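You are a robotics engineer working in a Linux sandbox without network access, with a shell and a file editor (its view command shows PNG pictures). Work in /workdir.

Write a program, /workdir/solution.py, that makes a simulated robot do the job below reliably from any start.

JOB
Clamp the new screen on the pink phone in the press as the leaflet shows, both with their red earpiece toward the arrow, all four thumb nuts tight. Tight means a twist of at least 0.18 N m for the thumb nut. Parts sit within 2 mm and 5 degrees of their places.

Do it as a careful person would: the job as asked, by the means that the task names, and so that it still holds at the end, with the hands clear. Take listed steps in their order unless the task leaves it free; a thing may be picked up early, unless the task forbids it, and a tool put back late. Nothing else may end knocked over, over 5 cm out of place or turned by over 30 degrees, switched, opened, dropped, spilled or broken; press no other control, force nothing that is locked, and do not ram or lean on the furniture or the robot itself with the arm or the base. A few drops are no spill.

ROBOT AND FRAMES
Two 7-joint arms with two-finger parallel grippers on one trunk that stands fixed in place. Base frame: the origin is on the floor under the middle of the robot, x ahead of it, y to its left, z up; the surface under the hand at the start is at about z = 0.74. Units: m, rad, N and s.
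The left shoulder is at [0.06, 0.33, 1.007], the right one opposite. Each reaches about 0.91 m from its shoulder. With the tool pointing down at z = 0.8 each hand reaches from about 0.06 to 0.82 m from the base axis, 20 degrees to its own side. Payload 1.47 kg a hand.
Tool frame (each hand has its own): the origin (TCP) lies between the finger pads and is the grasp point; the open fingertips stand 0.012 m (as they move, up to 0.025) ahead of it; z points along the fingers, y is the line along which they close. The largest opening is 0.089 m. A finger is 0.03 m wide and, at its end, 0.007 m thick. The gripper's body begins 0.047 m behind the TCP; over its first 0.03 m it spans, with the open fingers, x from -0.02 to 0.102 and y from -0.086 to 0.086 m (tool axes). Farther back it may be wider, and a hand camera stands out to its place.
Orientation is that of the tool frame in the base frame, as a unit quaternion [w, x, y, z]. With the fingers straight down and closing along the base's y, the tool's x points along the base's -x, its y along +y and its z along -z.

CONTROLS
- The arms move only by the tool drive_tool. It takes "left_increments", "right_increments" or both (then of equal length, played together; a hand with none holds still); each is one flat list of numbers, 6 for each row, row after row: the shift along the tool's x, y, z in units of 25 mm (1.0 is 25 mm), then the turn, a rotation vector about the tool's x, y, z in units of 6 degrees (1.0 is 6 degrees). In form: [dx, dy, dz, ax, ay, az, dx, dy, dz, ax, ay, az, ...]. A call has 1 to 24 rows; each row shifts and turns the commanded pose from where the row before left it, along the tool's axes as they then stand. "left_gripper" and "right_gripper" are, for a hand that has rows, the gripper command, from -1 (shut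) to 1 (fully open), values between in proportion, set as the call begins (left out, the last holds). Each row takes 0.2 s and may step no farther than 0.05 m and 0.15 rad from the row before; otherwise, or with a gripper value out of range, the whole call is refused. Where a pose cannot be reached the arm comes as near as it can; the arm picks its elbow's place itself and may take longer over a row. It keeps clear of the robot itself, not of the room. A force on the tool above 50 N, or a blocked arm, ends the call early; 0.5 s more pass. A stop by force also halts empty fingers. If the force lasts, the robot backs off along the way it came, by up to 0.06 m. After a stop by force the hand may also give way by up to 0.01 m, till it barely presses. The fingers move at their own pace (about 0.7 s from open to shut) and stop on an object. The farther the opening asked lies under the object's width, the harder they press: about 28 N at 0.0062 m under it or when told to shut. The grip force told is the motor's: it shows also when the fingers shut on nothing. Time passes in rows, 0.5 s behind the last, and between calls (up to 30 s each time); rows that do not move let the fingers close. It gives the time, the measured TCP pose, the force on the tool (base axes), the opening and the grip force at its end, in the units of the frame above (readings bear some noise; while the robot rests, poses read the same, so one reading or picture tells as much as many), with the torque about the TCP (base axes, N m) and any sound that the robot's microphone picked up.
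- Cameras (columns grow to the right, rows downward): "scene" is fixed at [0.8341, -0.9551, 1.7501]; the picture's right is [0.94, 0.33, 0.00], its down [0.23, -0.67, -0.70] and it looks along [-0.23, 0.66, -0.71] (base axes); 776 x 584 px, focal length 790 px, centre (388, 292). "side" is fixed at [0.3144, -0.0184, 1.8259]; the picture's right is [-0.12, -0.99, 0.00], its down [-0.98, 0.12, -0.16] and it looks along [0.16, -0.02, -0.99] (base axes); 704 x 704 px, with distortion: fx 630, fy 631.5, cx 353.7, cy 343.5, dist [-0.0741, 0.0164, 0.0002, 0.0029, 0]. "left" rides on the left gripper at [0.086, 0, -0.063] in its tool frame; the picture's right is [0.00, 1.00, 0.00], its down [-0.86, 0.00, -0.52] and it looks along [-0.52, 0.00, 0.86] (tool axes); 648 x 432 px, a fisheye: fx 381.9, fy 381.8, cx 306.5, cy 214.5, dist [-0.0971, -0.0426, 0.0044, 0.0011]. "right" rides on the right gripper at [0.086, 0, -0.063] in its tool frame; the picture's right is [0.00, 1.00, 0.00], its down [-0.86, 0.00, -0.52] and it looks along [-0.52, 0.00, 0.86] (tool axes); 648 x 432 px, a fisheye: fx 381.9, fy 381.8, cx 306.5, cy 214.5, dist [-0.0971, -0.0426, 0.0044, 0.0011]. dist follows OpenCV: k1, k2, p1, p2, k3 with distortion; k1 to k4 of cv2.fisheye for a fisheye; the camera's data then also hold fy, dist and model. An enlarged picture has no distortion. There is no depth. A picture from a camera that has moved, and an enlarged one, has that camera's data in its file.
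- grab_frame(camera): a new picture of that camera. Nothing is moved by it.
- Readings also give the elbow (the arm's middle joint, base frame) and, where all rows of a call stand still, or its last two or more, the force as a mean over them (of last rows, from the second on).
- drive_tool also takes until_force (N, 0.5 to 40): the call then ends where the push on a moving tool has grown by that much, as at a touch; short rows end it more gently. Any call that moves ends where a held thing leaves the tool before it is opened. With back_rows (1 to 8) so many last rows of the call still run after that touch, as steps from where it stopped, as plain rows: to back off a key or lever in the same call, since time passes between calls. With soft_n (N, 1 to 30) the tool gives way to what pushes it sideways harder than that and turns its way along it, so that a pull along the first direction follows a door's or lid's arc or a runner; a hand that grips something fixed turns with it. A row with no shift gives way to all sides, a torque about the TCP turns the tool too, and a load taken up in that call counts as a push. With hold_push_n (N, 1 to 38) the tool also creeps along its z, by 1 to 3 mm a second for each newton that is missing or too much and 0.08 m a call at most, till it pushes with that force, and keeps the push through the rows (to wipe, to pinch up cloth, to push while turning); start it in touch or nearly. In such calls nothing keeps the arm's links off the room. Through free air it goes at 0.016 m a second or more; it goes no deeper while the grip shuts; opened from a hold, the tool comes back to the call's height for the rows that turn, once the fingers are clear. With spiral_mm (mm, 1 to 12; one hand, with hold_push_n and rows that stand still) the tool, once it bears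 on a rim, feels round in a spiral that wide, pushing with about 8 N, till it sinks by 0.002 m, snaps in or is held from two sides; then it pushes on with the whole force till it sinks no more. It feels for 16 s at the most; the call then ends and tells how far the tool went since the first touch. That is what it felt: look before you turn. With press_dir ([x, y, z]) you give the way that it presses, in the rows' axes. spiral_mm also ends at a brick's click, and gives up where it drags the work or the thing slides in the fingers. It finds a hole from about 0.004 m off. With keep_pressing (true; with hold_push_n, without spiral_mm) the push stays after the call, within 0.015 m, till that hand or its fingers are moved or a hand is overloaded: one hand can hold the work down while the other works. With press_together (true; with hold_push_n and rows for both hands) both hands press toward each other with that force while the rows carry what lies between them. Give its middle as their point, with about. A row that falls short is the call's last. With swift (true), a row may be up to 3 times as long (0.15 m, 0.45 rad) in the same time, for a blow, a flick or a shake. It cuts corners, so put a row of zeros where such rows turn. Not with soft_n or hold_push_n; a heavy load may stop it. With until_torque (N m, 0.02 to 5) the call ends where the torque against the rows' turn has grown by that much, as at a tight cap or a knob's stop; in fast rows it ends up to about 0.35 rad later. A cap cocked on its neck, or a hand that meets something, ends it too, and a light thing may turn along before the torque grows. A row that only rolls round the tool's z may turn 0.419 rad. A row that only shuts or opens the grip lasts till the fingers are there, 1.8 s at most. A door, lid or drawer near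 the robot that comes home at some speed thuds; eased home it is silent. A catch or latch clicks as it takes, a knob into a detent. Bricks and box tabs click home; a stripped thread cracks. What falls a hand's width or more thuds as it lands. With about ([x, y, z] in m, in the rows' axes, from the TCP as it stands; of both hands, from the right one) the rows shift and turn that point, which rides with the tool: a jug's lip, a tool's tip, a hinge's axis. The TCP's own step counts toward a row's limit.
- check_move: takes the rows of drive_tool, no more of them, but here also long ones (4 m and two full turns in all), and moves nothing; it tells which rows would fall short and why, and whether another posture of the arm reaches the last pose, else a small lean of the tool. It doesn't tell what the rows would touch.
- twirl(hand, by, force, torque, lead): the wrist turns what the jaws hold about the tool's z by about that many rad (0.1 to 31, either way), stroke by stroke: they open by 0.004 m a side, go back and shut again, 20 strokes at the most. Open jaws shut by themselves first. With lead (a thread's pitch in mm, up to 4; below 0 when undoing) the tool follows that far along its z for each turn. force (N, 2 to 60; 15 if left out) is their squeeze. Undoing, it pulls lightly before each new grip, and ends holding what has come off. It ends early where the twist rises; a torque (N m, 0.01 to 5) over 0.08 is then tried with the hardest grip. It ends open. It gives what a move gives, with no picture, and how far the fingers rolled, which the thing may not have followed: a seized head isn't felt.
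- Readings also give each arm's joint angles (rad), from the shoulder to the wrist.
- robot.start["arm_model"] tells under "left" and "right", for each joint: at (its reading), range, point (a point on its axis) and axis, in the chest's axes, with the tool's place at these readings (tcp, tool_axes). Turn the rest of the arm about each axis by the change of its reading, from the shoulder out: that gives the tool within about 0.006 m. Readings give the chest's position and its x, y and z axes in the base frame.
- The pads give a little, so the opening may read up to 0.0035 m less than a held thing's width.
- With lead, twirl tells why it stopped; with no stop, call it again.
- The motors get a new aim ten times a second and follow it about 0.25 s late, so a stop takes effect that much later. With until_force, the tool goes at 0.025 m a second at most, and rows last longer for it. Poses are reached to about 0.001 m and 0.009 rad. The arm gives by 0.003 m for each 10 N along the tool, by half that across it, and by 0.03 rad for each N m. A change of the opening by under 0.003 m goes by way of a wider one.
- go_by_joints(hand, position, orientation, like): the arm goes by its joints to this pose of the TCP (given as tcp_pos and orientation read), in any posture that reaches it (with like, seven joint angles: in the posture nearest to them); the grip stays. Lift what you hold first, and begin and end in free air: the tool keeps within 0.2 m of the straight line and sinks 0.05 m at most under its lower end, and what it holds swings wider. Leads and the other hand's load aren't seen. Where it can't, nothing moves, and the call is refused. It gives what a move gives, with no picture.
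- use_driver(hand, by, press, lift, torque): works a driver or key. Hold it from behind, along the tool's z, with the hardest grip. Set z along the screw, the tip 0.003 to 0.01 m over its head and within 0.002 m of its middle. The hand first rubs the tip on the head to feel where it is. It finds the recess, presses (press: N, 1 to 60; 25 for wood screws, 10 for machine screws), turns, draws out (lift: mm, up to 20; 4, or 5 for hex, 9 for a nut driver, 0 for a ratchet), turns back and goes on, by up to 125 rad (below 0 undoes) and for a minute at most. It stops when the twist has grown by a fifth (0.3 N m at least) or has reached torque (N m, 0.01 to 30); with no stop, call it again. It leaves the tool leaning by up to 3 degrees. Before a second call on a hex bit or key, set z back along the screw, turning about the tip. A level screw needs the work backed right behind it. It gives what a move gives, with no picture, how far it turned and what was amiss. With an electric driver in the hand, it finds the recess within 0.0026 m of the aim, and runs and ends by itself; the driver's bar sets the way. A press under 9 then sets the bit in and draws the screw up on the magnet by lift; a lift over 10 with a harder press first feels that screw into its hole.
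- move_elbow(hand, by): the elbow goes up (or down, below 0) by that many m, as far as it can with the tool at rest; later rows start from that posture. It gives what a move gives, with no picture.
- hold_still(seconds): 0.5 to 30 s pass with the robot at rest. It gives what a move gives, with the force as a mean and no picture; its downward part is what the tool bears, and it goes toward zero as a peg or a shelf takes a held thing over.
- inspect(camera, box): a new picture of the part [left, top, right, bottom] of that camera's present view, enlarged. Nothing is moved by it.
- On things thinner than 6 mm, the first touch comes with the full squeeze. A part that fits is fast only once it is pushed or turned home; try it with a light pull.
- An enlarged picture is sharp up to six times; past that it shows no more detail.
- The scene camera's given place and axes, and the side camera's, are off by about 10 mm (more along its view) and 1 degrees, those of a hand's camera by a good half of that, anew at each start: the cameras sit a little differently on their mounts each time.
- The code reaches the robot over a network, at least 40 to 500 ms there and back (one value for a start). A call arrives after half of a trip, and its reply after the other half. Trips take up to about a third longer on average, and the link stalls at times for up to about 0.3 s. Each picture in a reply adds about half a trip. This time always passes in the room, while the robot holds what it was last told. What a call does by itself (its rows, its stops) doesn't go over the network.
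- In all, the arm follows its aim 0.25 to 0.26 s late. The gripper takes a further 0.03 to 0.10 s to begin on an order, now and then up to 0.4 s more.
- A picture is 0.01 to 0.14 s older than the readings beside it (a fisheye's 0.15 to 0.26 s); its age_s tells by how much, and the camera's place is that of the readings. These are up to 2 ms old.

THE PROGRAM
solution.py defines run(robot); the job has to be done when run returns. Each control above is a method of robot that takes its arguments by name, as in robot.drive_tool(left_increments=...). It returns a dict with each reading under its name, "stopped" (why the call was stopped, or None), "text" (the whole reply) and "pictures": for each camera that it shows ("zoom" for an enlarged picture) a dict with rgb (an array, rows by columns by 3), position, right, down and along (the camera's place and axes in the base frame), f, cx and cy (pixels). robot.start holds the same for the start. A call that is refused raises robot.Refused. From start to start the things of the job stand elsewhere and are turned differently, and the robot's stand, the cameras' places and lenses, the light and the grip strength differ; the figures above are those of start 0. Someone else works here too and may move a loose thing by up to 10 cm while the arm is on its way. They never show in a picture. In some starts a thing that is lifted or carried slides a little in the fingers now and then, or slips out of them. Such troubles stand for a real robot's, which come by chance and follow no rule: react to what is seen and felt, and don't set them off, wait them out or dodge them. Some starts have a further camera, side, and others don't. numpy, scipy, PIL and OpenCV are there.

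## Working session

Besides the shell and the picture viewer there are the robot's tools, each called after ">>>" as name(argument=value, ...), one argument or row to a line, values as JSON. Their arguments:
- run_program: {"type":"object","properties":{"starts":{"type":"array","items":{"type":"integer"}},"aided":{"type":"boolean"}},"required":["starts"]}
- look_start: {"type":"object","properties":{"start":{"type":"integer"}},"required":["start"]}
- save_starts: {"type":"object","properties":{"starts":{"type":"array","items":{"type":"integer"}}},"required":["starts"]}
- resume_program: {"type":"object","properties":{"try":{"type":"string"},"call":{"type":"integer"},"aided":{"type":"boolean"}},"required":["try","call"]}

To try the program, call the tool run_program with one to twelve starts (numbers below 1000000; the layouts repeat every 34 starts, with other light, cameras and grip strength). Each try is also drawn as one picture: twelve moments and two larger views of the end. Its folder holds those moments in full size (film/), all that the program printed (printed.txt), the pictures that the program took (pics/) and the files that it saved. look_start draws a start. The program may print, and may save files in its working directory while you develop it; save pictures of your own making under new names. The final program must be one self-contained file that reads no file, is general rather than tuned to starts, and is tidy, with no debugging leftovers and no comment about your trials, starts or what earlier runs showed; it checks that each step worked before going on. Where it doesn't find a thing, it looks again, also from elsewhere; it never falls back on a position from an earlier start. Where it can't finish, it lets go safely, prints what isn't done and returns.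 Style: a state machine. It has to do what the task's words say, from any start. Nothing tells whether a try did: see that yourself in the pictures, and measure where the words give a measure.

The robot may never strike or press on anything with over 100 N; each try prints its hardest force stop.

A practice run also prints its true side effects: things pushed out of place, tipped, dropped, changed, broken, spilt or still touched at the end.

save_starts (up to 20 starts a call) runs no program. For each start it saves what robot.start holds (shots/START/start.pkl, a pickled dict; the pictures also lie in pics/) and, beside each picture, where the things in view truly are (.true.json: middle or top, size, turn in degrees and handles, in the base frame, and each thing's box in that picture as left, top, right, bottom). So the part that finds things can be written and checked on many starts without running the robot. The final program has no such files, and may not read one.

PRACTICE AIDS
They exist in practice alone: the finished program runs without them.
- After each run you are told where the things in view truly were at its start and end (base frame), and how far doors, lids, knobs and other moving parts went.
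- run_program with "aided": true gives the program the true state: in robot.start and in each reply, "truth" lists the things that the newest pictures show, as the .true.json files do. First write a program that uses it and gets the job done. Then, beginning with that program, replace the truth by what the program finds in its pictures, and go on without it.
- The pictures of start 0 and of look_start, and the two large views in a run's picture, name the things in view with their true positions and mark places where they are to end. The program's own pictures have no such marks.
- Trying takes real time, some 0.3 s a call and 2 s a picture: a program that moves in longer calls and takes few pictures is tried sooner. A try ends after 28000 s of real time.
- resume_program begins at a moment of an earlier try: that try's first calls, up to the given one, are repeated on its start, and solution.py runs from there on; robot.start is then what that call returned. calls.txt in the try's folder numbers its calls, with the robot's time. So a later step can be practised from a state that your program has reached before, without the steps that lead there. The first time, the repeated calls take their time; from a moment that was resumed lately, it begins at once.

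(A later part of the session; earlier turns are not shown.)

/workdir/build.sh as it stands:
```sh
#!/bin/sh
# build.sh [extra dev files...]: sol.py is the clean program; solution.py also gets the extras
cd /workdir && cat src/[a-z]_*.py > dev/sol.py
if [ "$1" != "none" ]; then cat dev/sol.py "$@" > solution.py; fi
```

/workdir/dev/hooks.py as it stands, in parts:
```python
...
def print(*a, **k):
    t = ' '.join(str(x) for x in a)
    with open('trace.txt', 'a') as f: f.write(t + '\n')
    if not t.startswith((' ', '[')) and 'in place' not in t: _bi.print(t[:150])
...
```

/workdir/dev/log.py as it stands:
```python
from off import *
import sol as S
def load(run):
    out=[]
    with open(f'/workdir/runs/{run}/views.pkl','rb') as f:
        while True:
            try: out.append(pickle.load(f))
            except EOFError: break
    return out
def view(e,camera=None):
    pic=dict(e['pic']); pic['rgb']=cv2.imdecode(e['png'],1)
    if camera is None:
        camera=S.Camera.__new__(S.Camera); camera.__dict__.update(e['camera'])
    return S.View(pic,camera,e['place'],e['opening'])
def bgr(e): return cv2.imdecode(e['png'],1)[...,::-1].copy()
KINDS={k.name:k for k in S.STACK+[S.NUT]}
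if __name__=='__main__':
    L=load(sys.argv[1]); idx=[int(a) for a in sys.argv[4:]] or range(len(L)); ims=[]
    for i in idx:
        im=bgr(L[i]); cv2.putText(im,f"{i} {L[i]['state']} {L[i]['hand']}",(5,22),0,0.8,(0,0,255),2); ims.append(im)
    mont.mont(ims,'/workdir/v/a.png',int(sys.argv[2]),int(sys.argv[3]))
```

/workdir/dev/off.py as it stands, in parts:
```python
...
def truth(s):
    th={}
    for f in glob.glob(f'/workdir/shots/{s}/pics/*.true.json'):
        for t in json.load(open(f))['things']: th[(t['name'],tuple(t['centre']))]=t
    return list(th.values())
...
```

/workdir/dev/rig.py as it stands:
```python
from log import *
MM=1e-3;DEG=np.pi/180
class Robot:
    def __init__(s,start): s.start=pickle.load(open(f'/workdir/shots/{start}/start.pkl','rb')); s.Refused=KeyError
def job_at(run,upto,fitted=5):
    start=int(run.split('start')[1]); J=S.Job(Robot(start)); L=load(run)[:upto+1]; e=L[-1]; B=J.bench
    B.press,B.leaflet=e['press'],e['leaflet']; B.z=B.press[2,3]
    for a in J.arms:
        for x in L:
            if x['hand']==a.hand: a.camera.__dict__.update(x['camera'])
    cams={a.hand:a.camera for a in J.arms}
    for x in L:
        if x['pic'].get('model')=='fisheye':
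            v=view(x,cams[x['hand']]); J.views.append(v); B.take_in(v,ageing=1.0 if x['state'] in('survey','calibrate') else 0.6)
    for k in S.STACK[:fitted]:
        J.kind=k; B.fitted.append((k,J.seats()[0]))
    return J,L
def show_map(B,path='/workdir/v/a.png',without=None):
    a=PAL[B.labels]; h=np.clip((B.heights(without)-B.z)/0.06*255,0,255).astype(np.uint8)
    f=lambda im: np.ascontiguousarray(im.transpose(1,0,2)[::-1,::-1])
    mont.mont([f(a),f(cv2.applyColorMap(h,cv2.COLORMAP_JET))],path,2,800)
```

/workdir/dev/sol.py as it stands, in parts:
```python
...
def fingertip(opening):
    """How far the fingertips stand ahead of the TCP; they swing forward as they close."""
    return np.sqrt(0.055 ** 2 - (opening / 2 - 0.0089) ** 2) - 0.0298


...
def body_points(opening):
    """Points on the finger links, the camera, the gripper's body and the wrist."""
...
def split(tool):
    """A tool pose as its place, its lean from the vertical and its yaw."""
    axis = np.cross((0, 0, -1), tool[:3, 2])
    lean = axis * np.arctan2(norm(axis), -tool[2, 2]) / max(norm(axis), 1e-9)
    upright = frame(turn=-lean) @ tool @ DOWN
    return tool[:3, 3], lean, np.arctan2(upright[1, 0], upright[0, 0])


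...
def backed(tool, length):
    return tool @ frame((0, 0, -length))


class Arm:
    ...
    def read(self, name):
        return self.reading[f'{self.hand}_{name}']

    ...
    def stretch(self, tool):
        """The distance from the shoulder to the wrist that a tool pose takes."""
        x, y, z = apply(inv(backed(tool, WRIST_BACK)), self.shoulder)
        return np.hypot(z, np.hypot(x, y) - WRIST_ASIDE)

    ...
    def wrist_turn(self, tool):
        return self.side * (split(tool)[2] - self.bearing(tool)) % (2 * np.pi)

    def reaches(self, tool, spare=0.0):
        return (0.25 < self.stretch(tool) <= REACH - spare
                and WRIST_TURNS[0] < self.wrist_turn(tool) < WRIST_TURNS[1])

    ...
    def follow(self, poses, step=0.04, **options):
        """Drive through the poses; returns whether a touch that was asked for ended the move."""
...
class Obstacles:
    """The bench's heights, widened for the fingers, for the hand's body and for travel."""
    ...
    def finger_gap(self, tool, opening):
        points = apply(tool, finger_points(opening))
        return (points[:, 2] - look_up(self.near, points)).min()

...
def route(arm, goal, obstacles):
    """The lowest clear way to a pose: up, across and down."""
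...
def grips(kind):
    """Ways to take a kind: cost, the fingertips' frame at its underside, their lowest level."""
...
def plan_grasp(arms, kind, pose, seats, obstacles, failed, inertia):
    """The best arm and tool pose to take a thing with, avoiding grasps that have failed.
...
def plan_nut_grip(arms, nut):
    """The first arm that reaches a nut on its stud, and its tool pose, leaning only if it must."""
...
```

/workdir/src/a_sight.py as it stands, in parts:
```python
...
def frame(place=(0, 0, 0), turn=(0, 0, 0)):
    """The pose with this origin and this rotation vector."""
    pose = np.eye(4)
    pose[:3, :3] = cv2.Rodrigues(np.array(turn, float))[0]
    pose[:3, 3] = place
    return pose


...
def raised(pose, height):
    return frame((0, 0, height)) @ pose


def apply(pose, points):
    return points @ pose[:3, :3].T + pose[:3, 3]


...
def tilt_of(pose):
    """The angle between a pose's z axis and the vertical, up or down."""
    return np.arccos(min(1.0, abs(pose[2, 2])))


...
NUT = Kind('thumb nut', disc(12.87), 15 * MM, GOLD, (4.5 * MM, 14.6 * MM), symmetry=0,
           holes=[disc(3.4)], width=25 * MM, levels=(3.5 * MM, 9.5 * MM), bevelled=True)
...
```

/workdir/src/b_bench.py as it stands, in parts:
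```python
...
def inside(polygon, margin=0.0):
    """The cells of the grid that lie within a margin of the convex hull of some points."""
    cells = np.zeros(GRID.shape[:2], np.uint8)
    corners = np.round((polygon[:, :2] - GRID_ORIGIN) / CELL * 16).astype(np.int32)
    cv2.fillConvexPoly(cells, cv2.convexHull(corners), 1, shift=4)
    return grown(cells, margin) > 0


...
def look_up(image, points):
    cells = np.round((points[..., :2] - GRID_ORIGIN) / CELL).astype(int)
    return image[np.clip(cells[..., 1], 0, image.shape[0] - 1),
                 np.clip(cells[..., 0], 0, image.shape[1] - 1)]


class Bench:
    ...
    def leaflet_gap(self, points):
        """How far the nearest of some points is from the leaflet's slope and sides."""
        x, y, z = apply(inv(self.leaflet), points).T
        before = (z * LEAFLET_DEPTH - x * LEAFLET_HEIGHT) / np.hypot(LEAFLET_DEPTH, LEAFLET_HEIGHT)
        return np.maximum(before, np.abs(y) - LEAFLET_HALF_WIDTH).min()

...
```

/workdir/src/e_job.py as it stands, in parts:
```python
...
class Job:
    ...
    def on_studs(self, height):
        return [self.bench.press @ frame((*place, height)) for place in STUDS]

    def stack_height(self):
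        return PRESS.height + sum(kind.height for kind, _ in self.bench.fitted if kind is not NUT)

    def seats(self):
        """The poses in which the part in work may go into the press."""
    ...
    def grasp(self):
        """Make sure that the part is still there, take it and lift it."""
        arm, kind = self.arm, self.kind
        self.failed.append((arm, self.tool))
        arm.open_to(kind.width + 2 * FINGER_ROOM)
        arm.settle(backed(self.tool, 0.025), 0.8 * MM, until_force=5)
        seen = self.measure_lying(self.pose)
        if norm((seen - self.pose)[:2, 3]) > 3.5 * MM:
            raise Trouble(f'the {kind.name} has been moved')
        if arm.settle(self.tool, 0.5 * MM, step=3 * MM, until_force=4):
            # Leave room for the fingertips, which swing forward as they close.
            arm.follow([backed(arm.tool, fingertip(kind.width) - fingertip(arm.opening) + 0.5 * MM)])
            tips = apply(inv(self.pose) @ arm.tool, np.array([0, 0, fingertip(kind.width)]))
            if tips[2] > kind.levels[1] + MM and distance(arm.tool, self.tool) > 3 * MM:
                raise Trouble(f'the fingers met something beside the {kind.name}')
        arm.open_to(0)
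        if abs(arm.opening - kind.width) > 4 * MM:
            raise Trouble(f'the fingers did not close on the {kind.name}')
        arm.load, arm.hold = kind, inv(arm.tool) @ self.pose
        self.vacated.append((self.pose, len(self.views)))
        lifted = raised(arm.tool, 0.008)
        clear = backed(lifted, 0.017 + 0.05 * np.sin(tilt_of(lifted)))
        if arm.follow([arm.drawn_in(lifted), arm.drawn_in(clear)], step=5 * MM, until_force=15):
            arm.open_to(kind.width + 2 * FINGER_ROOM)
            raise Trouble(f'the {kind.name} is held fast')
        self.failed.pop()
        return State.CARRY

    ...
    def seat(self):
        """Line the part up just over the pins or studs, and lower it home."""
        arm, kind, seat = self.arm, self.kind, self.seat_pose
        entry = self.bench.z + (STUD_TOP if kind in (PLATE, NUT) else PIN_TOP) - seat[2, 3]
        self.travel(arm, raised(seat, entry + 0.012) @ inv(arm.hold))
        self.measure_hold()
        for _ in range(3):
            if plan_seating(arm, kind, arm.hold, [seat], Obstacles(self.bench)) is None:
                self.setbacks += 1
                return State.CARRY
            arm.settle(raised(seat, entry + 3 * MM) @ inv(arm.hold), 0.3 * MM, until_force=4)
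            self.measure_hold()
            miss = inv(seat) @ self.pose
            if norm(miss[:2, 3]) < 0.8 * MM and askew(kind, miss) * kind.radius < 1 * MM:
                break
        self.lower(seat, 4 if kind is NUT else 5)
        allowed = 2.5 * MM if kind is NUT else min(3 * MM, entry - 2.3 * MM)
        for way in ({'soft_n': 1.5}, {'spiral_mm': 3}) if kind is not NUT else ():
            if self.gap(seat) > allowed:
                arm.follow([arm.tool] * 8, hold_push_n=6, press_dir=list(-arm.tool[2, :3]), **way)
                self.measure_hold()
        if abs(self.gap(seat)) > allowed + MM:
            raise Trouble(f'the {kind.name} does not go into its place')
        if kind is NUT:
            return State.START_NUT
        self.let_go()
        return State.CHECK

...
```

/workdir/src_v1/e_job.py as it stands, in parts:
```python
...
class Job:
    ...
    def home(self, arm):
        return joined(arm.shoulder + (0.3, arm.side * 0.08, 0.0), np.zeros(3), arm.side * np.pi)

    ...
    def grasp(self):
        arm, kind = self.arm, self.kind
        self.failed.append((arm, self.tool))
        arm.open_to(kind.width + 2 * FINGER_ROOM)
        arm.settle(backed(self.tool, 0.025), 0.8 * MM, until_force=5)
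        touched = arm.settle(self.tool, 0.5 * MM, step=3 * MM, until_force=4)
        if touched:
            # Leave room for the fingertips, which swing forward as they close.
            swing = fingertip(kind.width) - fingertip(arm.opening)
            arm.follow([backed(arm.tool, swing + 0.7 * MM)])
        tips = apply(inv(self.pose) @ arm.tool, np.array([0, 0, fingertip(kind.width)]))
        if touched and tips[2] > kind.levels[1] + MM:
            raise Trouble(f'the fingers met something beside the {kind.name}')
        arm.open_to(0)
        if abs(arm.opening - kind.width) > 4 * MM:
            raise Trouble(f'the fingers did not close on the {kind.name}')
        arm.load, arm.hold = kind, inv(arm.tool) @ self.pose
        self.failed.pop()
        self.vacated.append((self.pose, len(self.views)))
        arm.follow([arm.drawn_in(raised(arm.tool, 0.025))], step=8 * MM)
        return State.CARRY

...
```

```bash
cd /workdir && python3 - <<'EOF'
import re
p='src/e_job.py'; s=open(p).read()
s=s.replace("""            arm.follow([backed(arm.tool, fingertip(kind.width) - fingertip(arm.opening) + 0.5 * MM)])
""","""            swing = fingertip(kind.width) - fingertip(arm.opening)
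            arm.follow([backed(arm.tool, swing + 0.5 * MM)])
""")
s=s.replace("""                arm.follow([arm.tool] * 8, hold_push_n=6, press_dir=list(-arm.tool[2, :3]), **way)
""","""                down = (-arm.tool[2, :3]).tolist()
                arm.follow([arm.tool] * 8, hold_push_n=6, press_dir=down, **way)
""")
open(p,'w').write(s)
EOF
./build.sh dev/hooks.py && awk 'length>100{print FILENAME": "FNR}' src/*.py; cd dev && cat > t_plan.py <<'EOF'
from rig import *
import time
J,L=job_at('011_start4',10**6)
B=J.bench
print(len(L), B.press[:3,3], B.leaflet[:3,3], yaw(B.leaflet))
J.kind=S.NUT
for a in J.arms: print(a.hand,'home',a.home[:3,3],a.stretch(a.home),np.degrees(a.wrist_turn(a.home)))
for t in truth(4):
    if 'nut' in t['name']:
        c=np.array(t['centre']); pose=S.frame(c-(0,0,0.0075))
        t0=time.time()
        try:
            ob=S.Obstacles(B,S.inside(S.apply(pose,S.NUT.hull),0.012))
            arm,tool=S.plan_grasp(J.arms,S.NUT,pose,J.seats(),ob,[],0)
            print(c,arm.hand,tool[:3,3]*1000,'tilt',np.degrees(S.tilt_of(tool)),'stretch',arm.stretch(tool),'leaf',ob.leaflet_gap(tool,0.034),f'{time.time()-t0:.1f}s')
        except S.Trouble as e: print(c,e)
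for nut in J.on_studs(J.stack_height()):
    arm,tool=S.plan_nut_grip(J.arms,nut); print(arm.hand,tool[:3,3],np.degrees(S.tilt_of(tool)),arm.stretch(tool))
EOF
python3 t_plan.py
```

```text
69 [0.58 0.1  0.74] [0.77 0.09 0.74] 0.0
left home [0.56 0.52 0.95] 0.4954095769648349 159.19320898728876
right home [ 0.56 -0.52  0.95] 0.4954095769648349 159.19320898728876
[ 0.73 -0.25  0.75] right [ 735.   -248.    774.08] tilt 0.0 stretch 0.6039144674898975 leaf 0.07129161990727587 0.9s
[ 0.47 -0.37  0.75] right [ 470.   -372.    768.08] tilt 0.0 stretch 0.3360299552177456 leaf 0.21627481895637077 0.2s
[ 0.88 -0.15  0.75] the thumb nut lies where no grasp fits
[ 0.76 -0.34  0.75] right [ 760.8  -341.    767.94] tilt 6.000000000000026 stretch 0.599318199489409 leaf 0.16600000000000012 2.2s
left [0.54 0.15 0.81] 0.0 0.43694977895426357
left [0.62 0.04 0.81] 0.0 0.5591640538346779
left [0.62 0.15 0.81] 0.0 0.5193835224470272
left [0.54 0.04 0.81] 8.537736462515939e-07 0.48261623225459344
```

```bash
cd /workdir/dev && cat > t_plan2.py <<'EOF'
from rig import *
np.set_printoptions(precision=3)
J,L=job_at('011_start4',10**6)
B=J.bench; J.kind=S.NUT
print(B.leaflet[:3,3]); print([ (t['name'],t['centre'],t.get('size'),t.get('yaw')) for t in truth(4) if 'leaf' in t['name'] or 'nut' in t['name']])
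pose=S.frame((0.8753,-0.1479,0.74))
ob=S.Obstacles(B,S.inside(S.apply(pose,S.NUT.hull),0.012))
arm=J.arms[1]; rows=[]
for cost,tips,lowest in S.grips(S.NUT):
    tool=S.backed(pose@S.raised(tips,lowest),S.fingertip(.025))
    if arm.reaches(tool):
        way=[S.backed(tool,b) for b in np.linspace(0,S.HOVER,6)]
        pts=S.apply(tool,S.body_points(0.034))
        rows.append((min(ob.leaflet_gap(w,0.034) for w in way),np.degrees(S.tilt_of(tool)),np.degrees(S.split(tool)[2]),np.degrees(np.arctan2(tool[1,2],tool[0,2])),ob.finger_gap(tool,0.034),(pts[:,2]-S.look_up(ob.wide,pts)).min(),lowest,arm.stretch(tool)))
for r in sorted(rows,reverse=True)[:20]: print(np.array(r))
show_map(B)
EOF
python3 t_plan2.py; ls ../shots/4/pics
```

```text
[0.766 0.094 0.74 ]
[('thumb nut', [0.735, -0.248, 0.753], [0.026, 0.026, 0.015], 170.0), ('thumb nut', [0.47, -0.372, 0.747], [0.026, 0.026, 0.015], 153.0), ('thumb nut', [0.876, -0.148, 0.747], [0.026, 0.026, 0.015], 89.0), ('thumb nut', [0.763, -0.341, 0.747], [0.026, 0.026, 0.015], 156.0), ('leaflet', [0.869, 0.095, 0.873], [0.42, 0.193, 0.265], -90.0)]
[ 0.005 60.    50.    50.    -0.004 -0.04   0.007  0.623]
[   0.005   60.    -130.      50.      -0.004    0.022    0.007    0.623]
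[ 0.004 60.    40.    40.     0.    -0.04   0.007  0.607]
[   0.004   60.    -140.      40.       0.       0.022    0.007    0.607]
[ 0.003 50.    50.    50.    -0.001 -0.02   0.006  0.632]
[   0.002   50.    -130.      50.      -0.001    0.028    0.006    0.632]
[   0.002   50.    -140.      40.      -0.004    0.028    0.006    0.617]
[ 0.002 50.    40.    40.    -0.004 -0.02   0.006  0.617]
[  -0.003   60.    -150.      30.       0.       0.016    0.007    0.599]
[  -0.007   50.    -150.      30.      -0.004    0.022    0.006    0.608]
[  -0.012   40.    -150.      30.      -0.004    0.027    0.005    0.625]
[  -0.012   60.    -160.      20.      -0.004    0.016    0.007    0.598]
[  -0.012   40.    -140.      40.      -0.005    0.027    0.005    0.634]
[  -0.015   50.    -160.      20.      -0.004    0.022    0.006    0.604]
[  -0.019   40.    -160.      20.      -0.004    0.027    0.005    0.62 ]
[  -0.021   60.    -170.      10.      -0.004    0.02     0.007    0.598]
[  -0.022   50.    -170.      10.      -0.004    0.026    0.006    0.603]
[  -0.024   40.    -170.      10.      -0.004    0.031    0.005    0.619]
[ -0.027  60.    180.     -0.     -0.004   0.02    0.007   0.598]
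[ -0.027  50.    180.     -0.     -0.004   0.026   0.006   0.605]
000_left.json
000_left.png
000_left.true.json
000_right.json
000_right.png
000_right.true.json
000_scene.json
000_scene.png
000_scene.true.json
000_side.json
000_side.png
000_side.true.json
```

View /workdir/v/a.png

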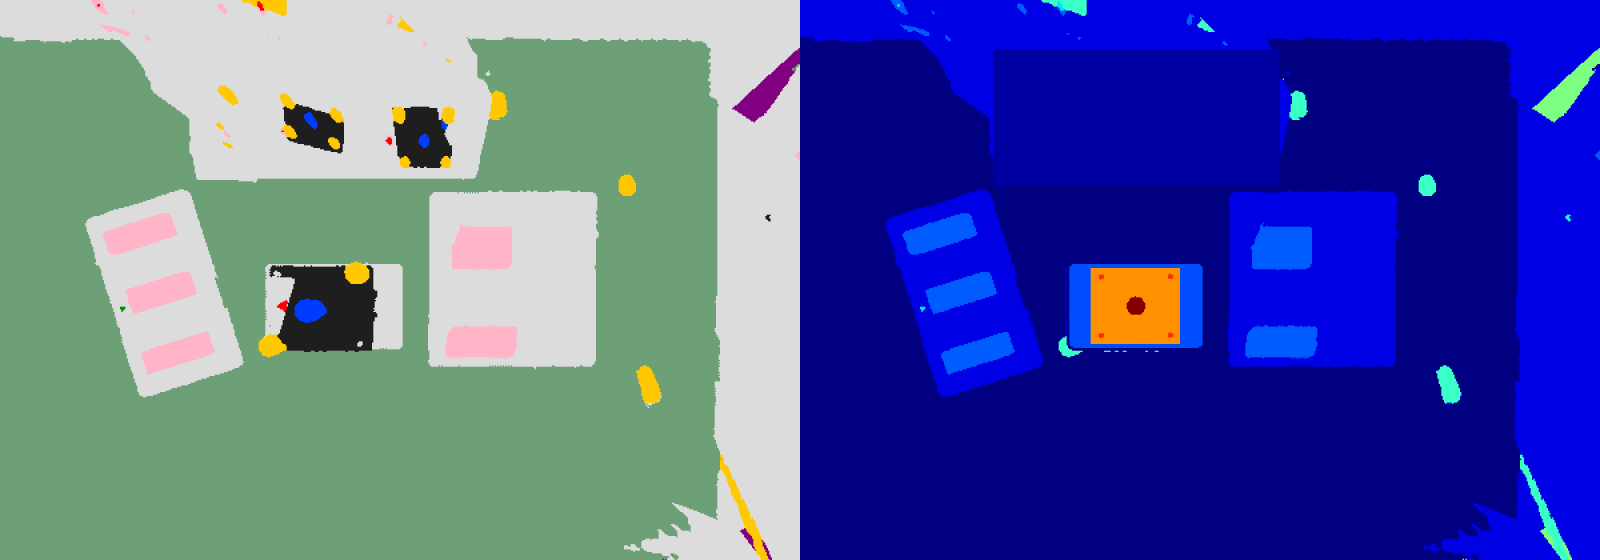

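```bash
cd /workdir && python3 - <<'EOF'
import cv2,numpy as np
a=cv2.imread('shots/4/pics/000_scene.png'); print(a.shape)
cv2.imwrite('v/a.png',cv2.resize(a,None,fx=2,fy=2,interpolation=cv2.INTER_CUBIC))
EOF
```

```text
(584, 776, 3)
```

View /workdir/v/a.png

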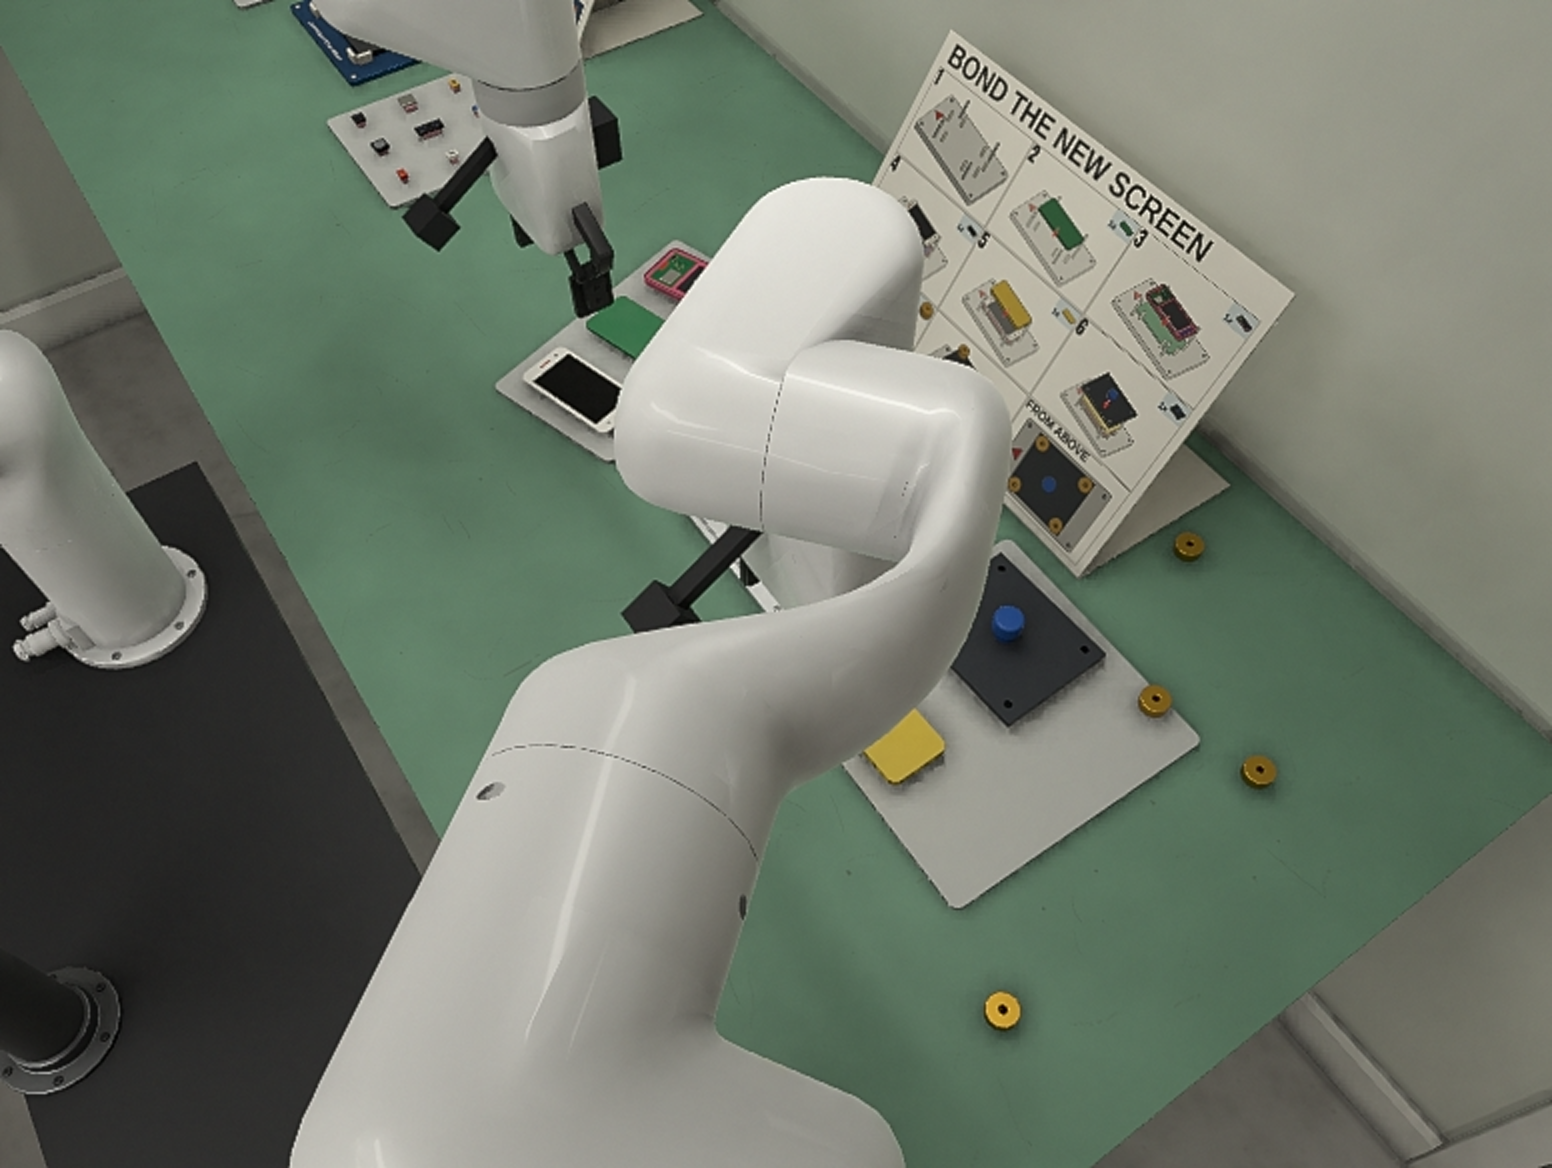

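```bash
cd /workdir/dev && cat > t_plan2.py <<'EOF'
from rig import *
np.set_printoptions(precision=3)
J,L=job_at('011_start4',10**6)
B=J.bench; J.kind=S.NUT
pose=S.frame((0.8753,-0.1479,0.74))
ob=S.Obstacles(B,S.inside(S.apply(pose,S.NUT.hull),0.07))
t0=time.time()
arm,tool=S.plan_grasp(J.arms,S.NUT,pose,J.seats(),ob,[],0)
print(arm.hand,tool[:3,3]*1000,'tilt',np.degrees(S.tilt_of(tool)),np.degrees(S.split(tool)[2]),'stretch',arm.stretch(tool),'leaf',ob.leaflet_gap(tool,0.034),f'{time.time()-t0:.1f}s')
print(len(S.route(arm,S.backed(tool,0.07),S.Obstacles(B))))
EOF
python3 t_plan2.py
```

```text
right [ 864.761 -156.743  767.031] tilt 59.99999999999999 -140.00000000000003 stretch 0.6069893116926022 leaf 0.0038429929056846557 0.6s
32
```

>>> run_program(
  starts=[1,3,4,5,6,8,11,12,16],
  aided=true,
)

```text
start 1: the program ran to its end; ended at 1683 s after 700 calls; force stops 0; side effects: none; picture: runs/013_start1/film.png
truly, at the start (base frame, m): green silicone pad middle [0.532, 0.27, 0.755], turned -91.0 degrees; open pink phone middle [0.624, 0.271, 0.757], turned -85.0 degrees; new screen middle [0.44, 0.269, 0.754], turned -91.0 degrees; yellow foam pad middle [0.515, -0.185, 0.757], turned -88.0 degrees; pressure plate middle [0.77, -0.262, 0.761], turned 21.0 degrees; thumb nut middle [0.501, 0.078, 0.747], turned 136.0 degrees; thumb nut middle [0.717, -0.093, 0.75], turned 61.0 degrees; thumb nut middle [0.552, -0.389, 0.747], turned 164.0 degrees; thumb nut middle [0.395, -0.053, 0.747], turned -86.0 degrees; long parts board middle [0.532, 0.27, 0.746], turned -89.0 degrees; square parts board middle [0.6, -0.225, 0.746], turned -90.0 degrees
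truly, at the end (base frame, m): green silicone pad middle [0.58, 0.045, 0.754], turned -90.0 degrees; open pink phone middle [0.58, 0.045, 0.761], turned -90.0 degrees; new screen middle [0.58, 0.045, 0.766], turned -90.0 degrees; yellow foam pad middle [0.58, 0.045, 0.772], turned -90.0 degrees; pressure plate middle [0.58, 0.045, 0.793], turned 90.0 degrees; thumb nut middle [0.624, -0.007, 0.791], turned -142.0 degrees; thumb nut middle [0.624, 0.097, 0.791], turned 134.0 degrees; thumb nut middle [0.536, 0.097, 0.791], turned -125.0 degrees; thumb nut middle [0.536, -0.007, 0.791], turned -64.0 degrees; narrow parts board middle [0.595, 0.74, 0.746], turned -90.0 degrees; long parts board middle [0.532, 0.27, 0.746], turned -89.0 degrees; square parts board middle [0.6, -0.225, 0.746], turned -90.0 degrees
GRASP: the fingers did not close on the new screen
APPROACH: the new screen lies where no grasp fits
GRASP: the fingers did not close on the new screen
APPROACH: no steady view of the thumb nut
GRASP: the thumb nut has been moved
a thumb nut holds 0.26 N m
a thumb nut holds 0.27 N m
a thumb nut holds 0.28 N m
a thumb nut holds 0.27 N m
the screen is clamped
real 1395s calls 700

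start 3: the program ran to its end; ended at 1467 s after 586 calls; force stops 0; side effects: none; picture: runs/013_start3/film.png
truly, at the start (base frame, m): green silicone pad middle [0.556, 0.259, 0.755], turned -120.0 degrees; open pink phone middle [0.637, 0.215, 0.757], turned -114.0 degrees; new screen middle [0.475, 0.302, 0.754], turned -120.0 degrees; yellow foam pad middle [0.576, -0.225, 0.757], turned -87.0 degrees; pressure plate middle [0.77, -0.363, 0.763], turned -95.0 degrees; thumb nut middle [0.587, -0.131, 0.748], turned 32.0 degrees; thumb nut middle [0.475, -0.152, 0.747], turned -23.0 degrees; thumb nut middle [0.484, -0.224, 0.747], turned 166.0 degrees; thumb nut middle [0.419, -0.334, 0.747], turned -35.0 degrees; long parts board middle [0.556, 0.259, 0.746], turned -118.0 degrees; square parts board middle [0.661, -0.263, 0.746], turned -89.0 degrees
truly, at the end (base frame, m): green silicone pad middle [0.63, -0.005, 0.754], turned 90.0 degrees; open pink phone middle [0.63, -0.005, 0.761], turned -90.0 degrees; new screen middle [0.63, -0.005, 0.766], turned -90.0 degrees; yellow foam pad middle [0.63, -0.006, 0.772], turned -90.0 degrees; pressure plate middle [0.63, -0.006, 0.793], turned -90.0 degrees; thumb nut middle [0.674, -0.057, 0.791], turned 105.0 degrees; thumb nut middle [0.674, 0.047, 0.791], turned 70.0 degrees; thumb nut middle [0.586, -0.057, 0.791], turned -143.0 degrees; thumb nut middle [0.586, 0.047, 0.791], turned 11.0 degrees; headphone jack middle [0.552, 0.628, 0.756], turned -91.0 degrees; earpiece middle [0.614, 0.628, 0.756], turned -91.0 degrees; fingerprint reader middle [0.676, 0.628, 0.755], turned -92.0 degrees; narrow parts board middle [0.645, 0.69, 0.746], turned -90.0 degrees; long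 parts board middle [0.556, 0.259, 0.746], turned -118.0 degrees; square parts board middle [0.661, -0.263, 0.746], turned -89.0 degrees
GRASP: the thumb nut is not where it was expected
a thumb nut holds 0.25 N m
a thumb nut holds 0.32 N m
a thumb nut holds 0.33 N m
a thumb nut holds 0.36 N m
the screen is clamped
real 1246s calls 586

start 4: the program ran to its end; ended at 1063 s after 404 calls; force stops 0; side effects: none; picture: runs/013_start4/film.png
truly, at the start (base frame, m): green silicone pad middle [0.599, 0.353, 0.755], turned -74.0 degrees; open pink phone middle [0.687, 0.381, 0.757], turned -68.0 degrees; new screen middle [0.511, 0.326, 0.754], turned -74.0 degrees; yellow foam pad middle [0.535, -0.13, 0.757], turned -88.0 degrees; pressure plate middle [0.672, -0.13, 0.77], turned -87.0 degrees; thumb nut middle [0.735, -0.248, 0.753], turned 170.0 degrees; thumb nut middle [0.47, -0.372, 0.747], turned 153.0 degrees; thumb nut middle [0.876, -0.148, 0.747], turned 89.0 degrees; thumb nut middle [0.763, -0.341, 0.747], turned 156.0 degrees; long parts board middle [0.599, 0.353, 0.746], turned -72.0 degrees; square parts board middle [0.62, -0.17, 0.746], turned -90.0 degrees; leaflet middle [0.869, 0.095, 0.873], turned -90.0 degrees
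truly, at the end (base frame, m): green silicone pad middle [0.581, 0.095, 0.754], turned -90.0 degrees; open pink phone middle [0.58, 0.095, 0.761], turned -90.0 degrees; new screen middle [0.581, 0.095, 0.766], turned -90.0 degrees; yellow foam pad middle [0.58, 0.095, 0.772], turned -90.0 degrees; pressure plate middle [0.58, 0.095, 0.793], turned -90.0 degrees; thumb nut middle [0.624, 0.043, 0.792], turned -178.0 degrees; thumb nut middle [0.536, 0.043, 0.792], turned 79.0 degrees; thumb nut middle [0.876, -0.148, 0.747], turned 89.0 degrees; thumb nut middle [0.624, 0.147, 0.793], turned 134.0 degrees; long parts board middle [0.599, 0.353, 0.746], turned -72.0 degrees; earpiece middle [0.564, 0.728, 0.756], turned -91.0 degrees; headphone jack middle [0.502, 0.728, 0.756], turned -91.0 degrees; fingerprint reader middle [0.626, 0.728, 0.755], turned -92.0 degrees; narrow parts board middle [0.595, 0.79, 0.746], turned -90.0 degrees; square parts board middle [0.62, -0.17, 0.746], turned -90.0 degrees
GRASP: the pressure plate has left the fingers
SEAT: the thumb nut has left the fingers
SEAT: the thumb nut has left the fingers
APPROACH: the thumb nut lies where no grasp fits
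APPROACH: the thumb nut lies where no grasp fits
APPROACH: the thumb nut lies where no grasp fits
APPROACH: the thumb nut lies where no grasp fits
APPROACH: the thumb nut lies where no grasp fits
APPROACH: the thumb nut lies where no grasp fits
APPROACH: the thumb nut lies where no grasp fits
APPROACH: the thumb nut lies where no grasp fits
APPROACH: the thumb nut lies where no grasp fits
APPROACH: the thumb nut lies where no grasp fits
APPROACH: the thumb nut lies where no grasp fits
APPROACH: the thumb nut lies where no grasp fits
APPROACH: the thumb nut lies where no grasp fits
APPROACH: the thumb nut lies where no grasp fits
APPROACH: the thumb nut lies where no grasp fits
not done: 4 tight thumb nuts
real 969s calls 404

start 5: the program ran to its end; ended at 1597 s after 606 calls; force stops 0; side effects: none; picture: runs/013_start5/film.png
truly, at the start (base frame, m): green silicone pad middle [0.476, 0.392, 0.755], turned -105.0 degrees; open pink phone middle [0.566, 0.37, 0.757], turned -100.0 degrees; new screen middle [0.387, 0.414, 0.754], turned -105.0 degrees; yellow foam pad middle [0.515, -0.075, 0.757], turned -87.0 degrees; pressure plate middle [0.655, -0.021, 0.77], turned -102.0 degrees; thumb nut middle [0.553, -0.292, 0.747], turned 67.0 degrees; thumb nut middle [0.62, -0.304, 0.747], turned -69.0 degrees; thumb nut middle [0.359, 0.035, 0.747], turned -155.0 degrees; thumb nut middle [0.779, -0.114, 0.747], turned -167.0 degrees; long parts board middle [0.476, 0.392, 0.746], turned -104.0 degrees; square parts board middle [0.601, -0.114, 0.746], turned -89.0 degrees
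truly, at the end (base frame, m): green silicone pad middle [0.58, 0.145, 0.754], turned 90.0 degrees; open pink phone middle [0.58, 0.145, 0.761], turned -90.0 degrees; new screen middle [0.58, 0.145, 0.766], turned -90.0 degrees; yellow foam pad middle [0.581, 0.145, 0.772], turned -90.0 degrees; pressure plate middle [0.58, 0.146, 0.793], turned -90.0 degrees; thumb nut middle [0.536, 0.093, 0.791], turned 110.0 degrees; thumb nut middle [0.624, 0.197, 0.791], turned 117.0 degrees; thumb nut middle [0.536, 0.197, 0.791], turned -43.0 degrees; thumb nut middle [0.624, 0.093, 0.791], turned -12.0 degrees; long parts board middle [0.476, 0.392, 0.746], turned -104.0 degrees; earpiece middle [0.564, 0.778, 0.756], turned -91.0 degrees; headphone jack middle [0.502, 0.778, 0.756], turned -91.0 degrees; fingerprint reader middle [0.626, 0.778, 0.755], turned -92.0 degrees; narrow parts board middle [0.595, 0.84, 0.746], turned -90.0 degrees; leaflet middle [0.861, 0.204, 0.873], turned -94.0 degrees
a thumb nut holds 0.39 N m
a thumb nut holds 0.28 N m
a thumb nut holds 0.27 N m
a thumb nut holds 0.27 N m
the screen is clamped
real 1276s calls 606

start 6: the program ran to its end; ended at 1605 s after 633 calls; force stops 0; side effects: none; picture: runs/013_start6/film.png
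truly, at the start (base frame, m): green silicone pad middle [0.64, 0.328, 0.755], turned -88.0 degrees; open pink phone middle [0.732, 0.333, 0.757], turned -83.0 degrees; new screen middle [0.548, 0.323, 0.754], turned -88.0 degrees; yellow foam pad middle [0.627, -0.066, 0.757], turned -90.0 degrees; pressure plate middle [0.523, 0.118, 0.757], turned -104.0 degrees; thumb nut middle [0.63, -0.238, 0.751], turned -155.0 degrees; thumb nut middle [0.769, 0.02, 0.751], turned -140.0 degrees; thumb nut middle [0.483, -0.094, 0.747], turned -126.0 degrees; thumb nut middle [0.696, -0.068, 0.753], turned -178.0 degrees; square parts board middle [0.711, -0.109, 0.746], turned -92.0 degrees; long parts board middle [0.64, 0.328, 0.746], turned -87.0 degrees
truly, at the end (base frame, m): green silicone pad middle [0.68, 0.145, 0.754], turned -90.0 degrees; open pink phone middle [0.68, 0.145, 0.761], turned -90.0 degrees; new screen middle [0.68, 0.145, 0.766], turned -90.0 degrees; yellow foam pad middle [0.68, 0.145, 0.772], turned -90.0 degrees; pressure plate middle [0.681, 0.144, 0.793], turned -90.0 degrees; thumb nut middle [0.636, 0.197, 0.791], turned 64.0 degrees; thumb nut middle [0.724, 0.197, 0.791], turned -132.0 degrees; thumb nut middle [0.724, 0.093, 0.791], turned -68.0 degrees; thumb nut middle [0.636, 0.093, 0.791], turned -73.0 degrees; long parts board middle [0.64, 0.328, 0.746], turned -87.0 degrees; earpiece middle [0.664, 0.778, 0.756], turned -91.0 degrees; fingerprint reader middle [0.726, 0.778, 0.755], turned -92.0 degrees; selfie camera middle [0.788, 0.778, 0.756], turned -91.0 degrees; narrow parts board middle [0.695, 0.84, 0.746], turned -90.0 degrees
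APPROACH: the thumb nut lies where no grasp fits
APPROACH: the thumb nut lies where no grasp fits
SEAT: the thumb nut has left the fingers
a thumb nut holds 0.34 N m
a thumb nut holds 0.26 N m
a thumb nut holds 0.35 N m
a thumb nut holds 0.28 N m
the screen is clamped
real 1332s calls 633

start 8: the program ran to its end; ended at 1645 s after 601 calls; force stops 0; side effects: none; picture: runs/013_start8/film.png
truly, at the start (base frame, m): green silicone pad middle [0.61, 0.274, 0.755], turned -90.0 degrees; open pink phone middle [0.701, 0.277, 0.757], turned -85.0 degrees; new screen middle [0.518, 0.272, 0.754], turned -90.0 degrees; yellow foam pad middle [0.515, -0.185, 0.757], turned -88.0 degrees; pressure plate middle [0.693, -0.065, 0.766], turned -83.0 degrees; thumb nut middle [0.529, -0.386, 0.747], turned 74.0 degrees; thumb nut middle [0.791, -0.213, 0.747], turned -106.0 degrees; thumb nut middle [0.857, -0.236, 0.747], turned 174.0 degrees; thumb nut middle [0.565, -0.066, 0.75], turned -159.0 degrees; long parts board middle [0.61, 0.274, 0.746], turned -89.0 degrees; square parts board middle [0.6, -0.225, 0.746], turned -90.0 degrees
truly, at the end (base frame, m): green silicone pad middle [0.58, 0.045, 0.754], turned -90.0 degrees; open pink phone middle [0.581, 0.045, 0.761], turned -90.0 degrees; new screen middle [0.581, 0.045, 0.766], turned -90.0 degrees; yellow foam pad middle [0.58, 0.045, 0.772], turned -90.0 degrees; pressure plate middle [0.579, 0.046, 0.793], turned -90.0 degrees; thumb nut middle [0.536, 0.097, 0.791], turned 132.0 degrees; thumb nut middle [0.624, -0.007, 0.791], turned 4.0 degrees; thumb nut middle [0.624, 0.097, 0.791], turned 153.0 degrees; thumb nut middle [0.536, -0.007, 0.791], turned -102.0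 degrees; narrow parts board middle [0.595, 0.74, 0.746], turned -90.0 degrees; long parts board middle [0.61, 0.274, 0.746], turned -89.0 degrees; square parts board middle [0.6, -0.225, 0.746], turned -90.0 degrees
APPROACH: the thumb nut is no longer there
APPROACH: the thumb nut is no longer there
a thumb nut holds 0.35 N m
a thumb nut holds 0.36 N m
a thumb nut holds 0.32 N m
a thumb nut holds 0.25 N m
the screen is clamped
real 1340s calls 601

start 11: the program ran to its end; ended at 6939 s after 2023 calls; force stops 0; side effects: none; picture: runs/013_start11/film.png
truly, at the start (base frame, m): green silicone pad middle [0.633, 0.307, 0.755], turned -92.0 degrees; open pink phone middle [0.725, 0.306, 0.757], turned -87.0 degrees; new screen middle [0.541, 0.308, 0.754], turned -92.0 degrees; yellow foam pad middle [0.565, -0.135, 0.757], turned -88.0 degrees; pressure plate middle [0.726, -0.055, 0.769], turned -119.0 degrees; thumb nut middle [0.431, -0.13, 0.747], turned -67.0 degrees; thumb nut middle [0.756, -0.218, 0.753], turned -161.0 degrees; thumb nut middle [0.841, -0.212, 0.747], turned -97.0 degrees; thumb nut middle [0.583, -0.311, 0.751], turned -60.0 degrees; long parts board middle [0.633, 0.307, 0.746], turned -91.0 degrees; square parts board middle [0.65, -0.175, 0.746], turned -90.0 degrees
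truly, at the end (base frame, m): green silicone pad middle [0.629, 0.095, 0.754], turned -90.0 degrees; open pink phone middle [0.63, 0.095, 0.761], turned -90.0 degrees; new screen middle [0.63, 0.095, 0.766], turned -90.0 degrees; yellow foam pad middle [0.63, 0.095, 0.772], turned -90.0 degrees; pressure plate middle [0.63, 0.095, 0.793], turned -90.0 degrees; thumb nut middle [0.674, 0.147, 0.791], turned -52.0 degrees; thumb nut middle [0.674, 0.043, 0.791], turned -114.0 degrees; thumb nut middle [0.563, 0.458, 0.747], turned 97.0 degrees; thumb nut middle [0.586, 0.043, 0.791], turned 172.0 degrees; headphone jack middle [0.552, 0.728, 0.756], turned -91.0 degrees; earpiece middle [0.614, 0.728, 0.756], turned -91.0 degrees; long parts board middle [0.633, 0.307, 0.746], turned -91.0 degrees; narrow parts board middle [0.645, 0.79, 0.746], turned -90.0 degrees; square parts board middle [0.65, -0.175, 0.746], turned -90.0 degrees
SEAT: the pink phone has left the fingers
SEAT: the thumb nut has left the fingers
GRASP: the thumb nut has been moved
PROVE: a nut is not yet tight
PROVE: a nut is not yet tight
PROVE: a nut is not yet tight
PROVE: a nut is not yet tight
PROVE: a nut is not yet tight
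PROVE: a nut is not yet tight
PROVE: a nut is not yet tight
PROVE: a nut is not yet tight
PROVE: a nut is not yet tight
PROVE: a nut is not yet tight
PROVE: a nut is not yet tight
PROVE: a nut is not yet tight
PROVE: a nut is not yet tight
PROVE: a nut is not yet tight
PROVE: a nut is not yet tight
PARK: the left arm stopped: stopped in row 15 (left hand): the held thing left the tool; the commanded pose is now the measured one
not done: 4 tight thumb nuts
real 6293s calls 2023

start 12: the program ran to its end; ended at 1648 s after 590 calls; force stops 0; side effects: none; picture: runs/013_start12/film.png
truly, at the start (base frame, m): green silicone pad middle [0.523, 0.354, 0.755], turned -90.0 degrees; open pink phone middle [0.615, 0.357, 0.757], turned -85.0 degrees; new screen middle [0.431, 0.352, 0.754], turned -90.0 degrees; yellow foam pad middle [0.555, -0.165, 0.757], turned -94.0 degrees; pressure plate middle [0.523, -0.366, 0.761], turned 5.0 degrees; thumb nut middle [0.66, -0.287, 0.753], turned -78.0 degrees; thumb nut middle [0.542, 0.079, 0.747], turned -142.0 degrees; thumb nut middle [0.522, -0.003, 0.747], turned 81.0 degrees; thumb nut middle [0.651, -0.044, 0.747], turned -86.0 degrees; square parts board middle [0.635, -0.214, 0.746], turned -96.0 degrees; long parts board middle [0.523, 0.354, 0.746], turned -88.0 degrees
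truly, at the end (base frame, m): green silicone pad middle [0.63, 0.095, 0.754], turned 90.0 degrees; open pink phone middle [0.63, 0.095, 0.761], turned -90.0 degrees; new screen middle [0.63, 0.095, 0.766], turned -90.0 degrees; yellow foam pad middle [0.63, 0.095, 0.772], turned -90.0 degrees; pressure plate middle [0.63, 0.094, 0.793], turned 90.0 degrees; thumb nut middle [0.586, 0.043, 0.791], turned -27.0 degrees; thumb nut middle [0.674, 0.147, 0.791], turned -51.0 degrees; thumb nut middle [0.586, 0.147, 0.791], turned 57.0 degrees; thumb nut middle [0.674, 0.043, 0.791], turned -53.0 degrees; long parts board middle [0.523, 0.354, 0.746], turned -88.0 degrees; headphone jack middle [0.552, 0.728, 0.756], turned -91.0 degrees; earpiece middle [0.614, 0.728, 0.756], turned -91.0 degrees; fingerprint reader middle [0.676, 0.728, 0.755], turned -92.0 degrees; selfie camera middle [0.738, 0.728, 0.756], turned -91.0 degrees; narrow parts board middle [0.645, 0.79, 0.746], turned -90.0 degrees; square parts board middle [0.635, -0.214, 0.746], turned -96.0 degrees
CHECK: the pressure plate does not sit right
a thumb nut holds 0.35 N m
a thumb nut holds 0.29 N m
a thumb nut holds 0.27 N m
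a thumb nut holds 0.31 N m
the screen is clamped
real 1322s calls 590

start 16: the program ran to its end; ended at 1366 s after 602 calls; force stops 0; side effects: none; picture: runs/013_start16/film.png
truly, at the start (base frame, m): green silicone pad middle [0.623, 0.351, 0.755], turned -78.0 degrees; open pink phone middle [0.712, 0.373, 0.757], turned -72.0 degrees; new screen middle [0.534, 0.329, 0.754], turned -78.0 degrees; yellow foam pad middle [0.544, -0.126, 0.757], turned -77.0 degrees; pressure plate middle [0.698, -0.093, 0.77], turned 100.0 degrees; thumb nut middle [0.652, -0.384, 0.747], turned -41.0 degrees; thumb nut middle [0.738, -0.356, 0.747], turned -11.0 degrees; thumb nut middle [0.808, 0.101, 0.747], turned 4.0 degrees; thumb nut middle [0.613, -0.164, 0.753], turned 12.0 degrees; square parts board middle [0.635, -0.15, 0.746], turned -80.0 degrees; long parts board middle [0.623, 0.351, 0.746], turned -76.0 degrees
truly, at the end (base frame, m): green silicone pad middle [0.68, 0.095, 0.754], turned -90.0 degrees; open pink phone middle [0.68, 0.095, 0.761], turned -90.0 degrees; new screen middle [0.68, 0.095, 0.766], turned -90.0 degrees; yellow foam pad middle [0.68, 0.095, 0.772], turned -90.0 degrees; pressure plate middle [0.68, 0.095, 0.793], turned 90.0 degrees; thumb nut middle [0.636, 0.043, 0.792], turned -18.0 degrees; thumb nut middle [0.734, -0.412, 0.752], turned 110.0 degrees; thumb nut middle [0.808, 0.101, 0.747], turned 4.0 degrees; thumb nut middle [0.724, 0.147, 0.792], turned -21.0 degrees; long parts board middle [0.623, 0.351, 0.746], turned -76.0 degrees; headphone jack middle [0.602, 0.728, 0.756], turned -91.0 degrees; earpiece middle [0.664, 0.728, 0.756], turned -91.0 degrees; fingerprint reader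 middle [0.726, 0.728, 0.755], turned -92.0 degrees; selfie camera middle [0.788, 0.728, 0.756], turned -91.0 degrees; narrow parts board middle [0.695, 0.79, 0.746], turned -90.0 degrees; square parts board middle [0.635, -0.15, 0.746], turned -80.0 degrees
SEAT: the new screen has left the fingers
GRASP: the thumb nut is not where it was expected
SEAT: the thumb nut has left the fingers
APPROACH: the thumb nut is no longer there
APPROACH: the thumb nut lies where no grasp fits
APPROACH: the thumb nut is no longer there
APPROACH: the thumb nut is no longer there
APPROACH: the thumb nut is no longer there
APPROACH: the thumb nut lies where no grasp fits
APPROACH: the thumb nut is no longer there
APPROACH: the thumb nut lies where no grasp fits
APPROACH: the thumb nut lies where no grasp fits
APPROACH: the thumb nut lies where no grasp fits
APPROACH: the thumb nut lies where no grasp fits
APPROACH: the thumb nut is no longer there
APPROACH: the thumb nut lies where no grasp fits
APPROACH: the thumb nut lies where no grasp fits
APPROACH: the thumb nut lies where no grasp fits
not done: 4 tight thumb nuts
real 1198s calls 602
```

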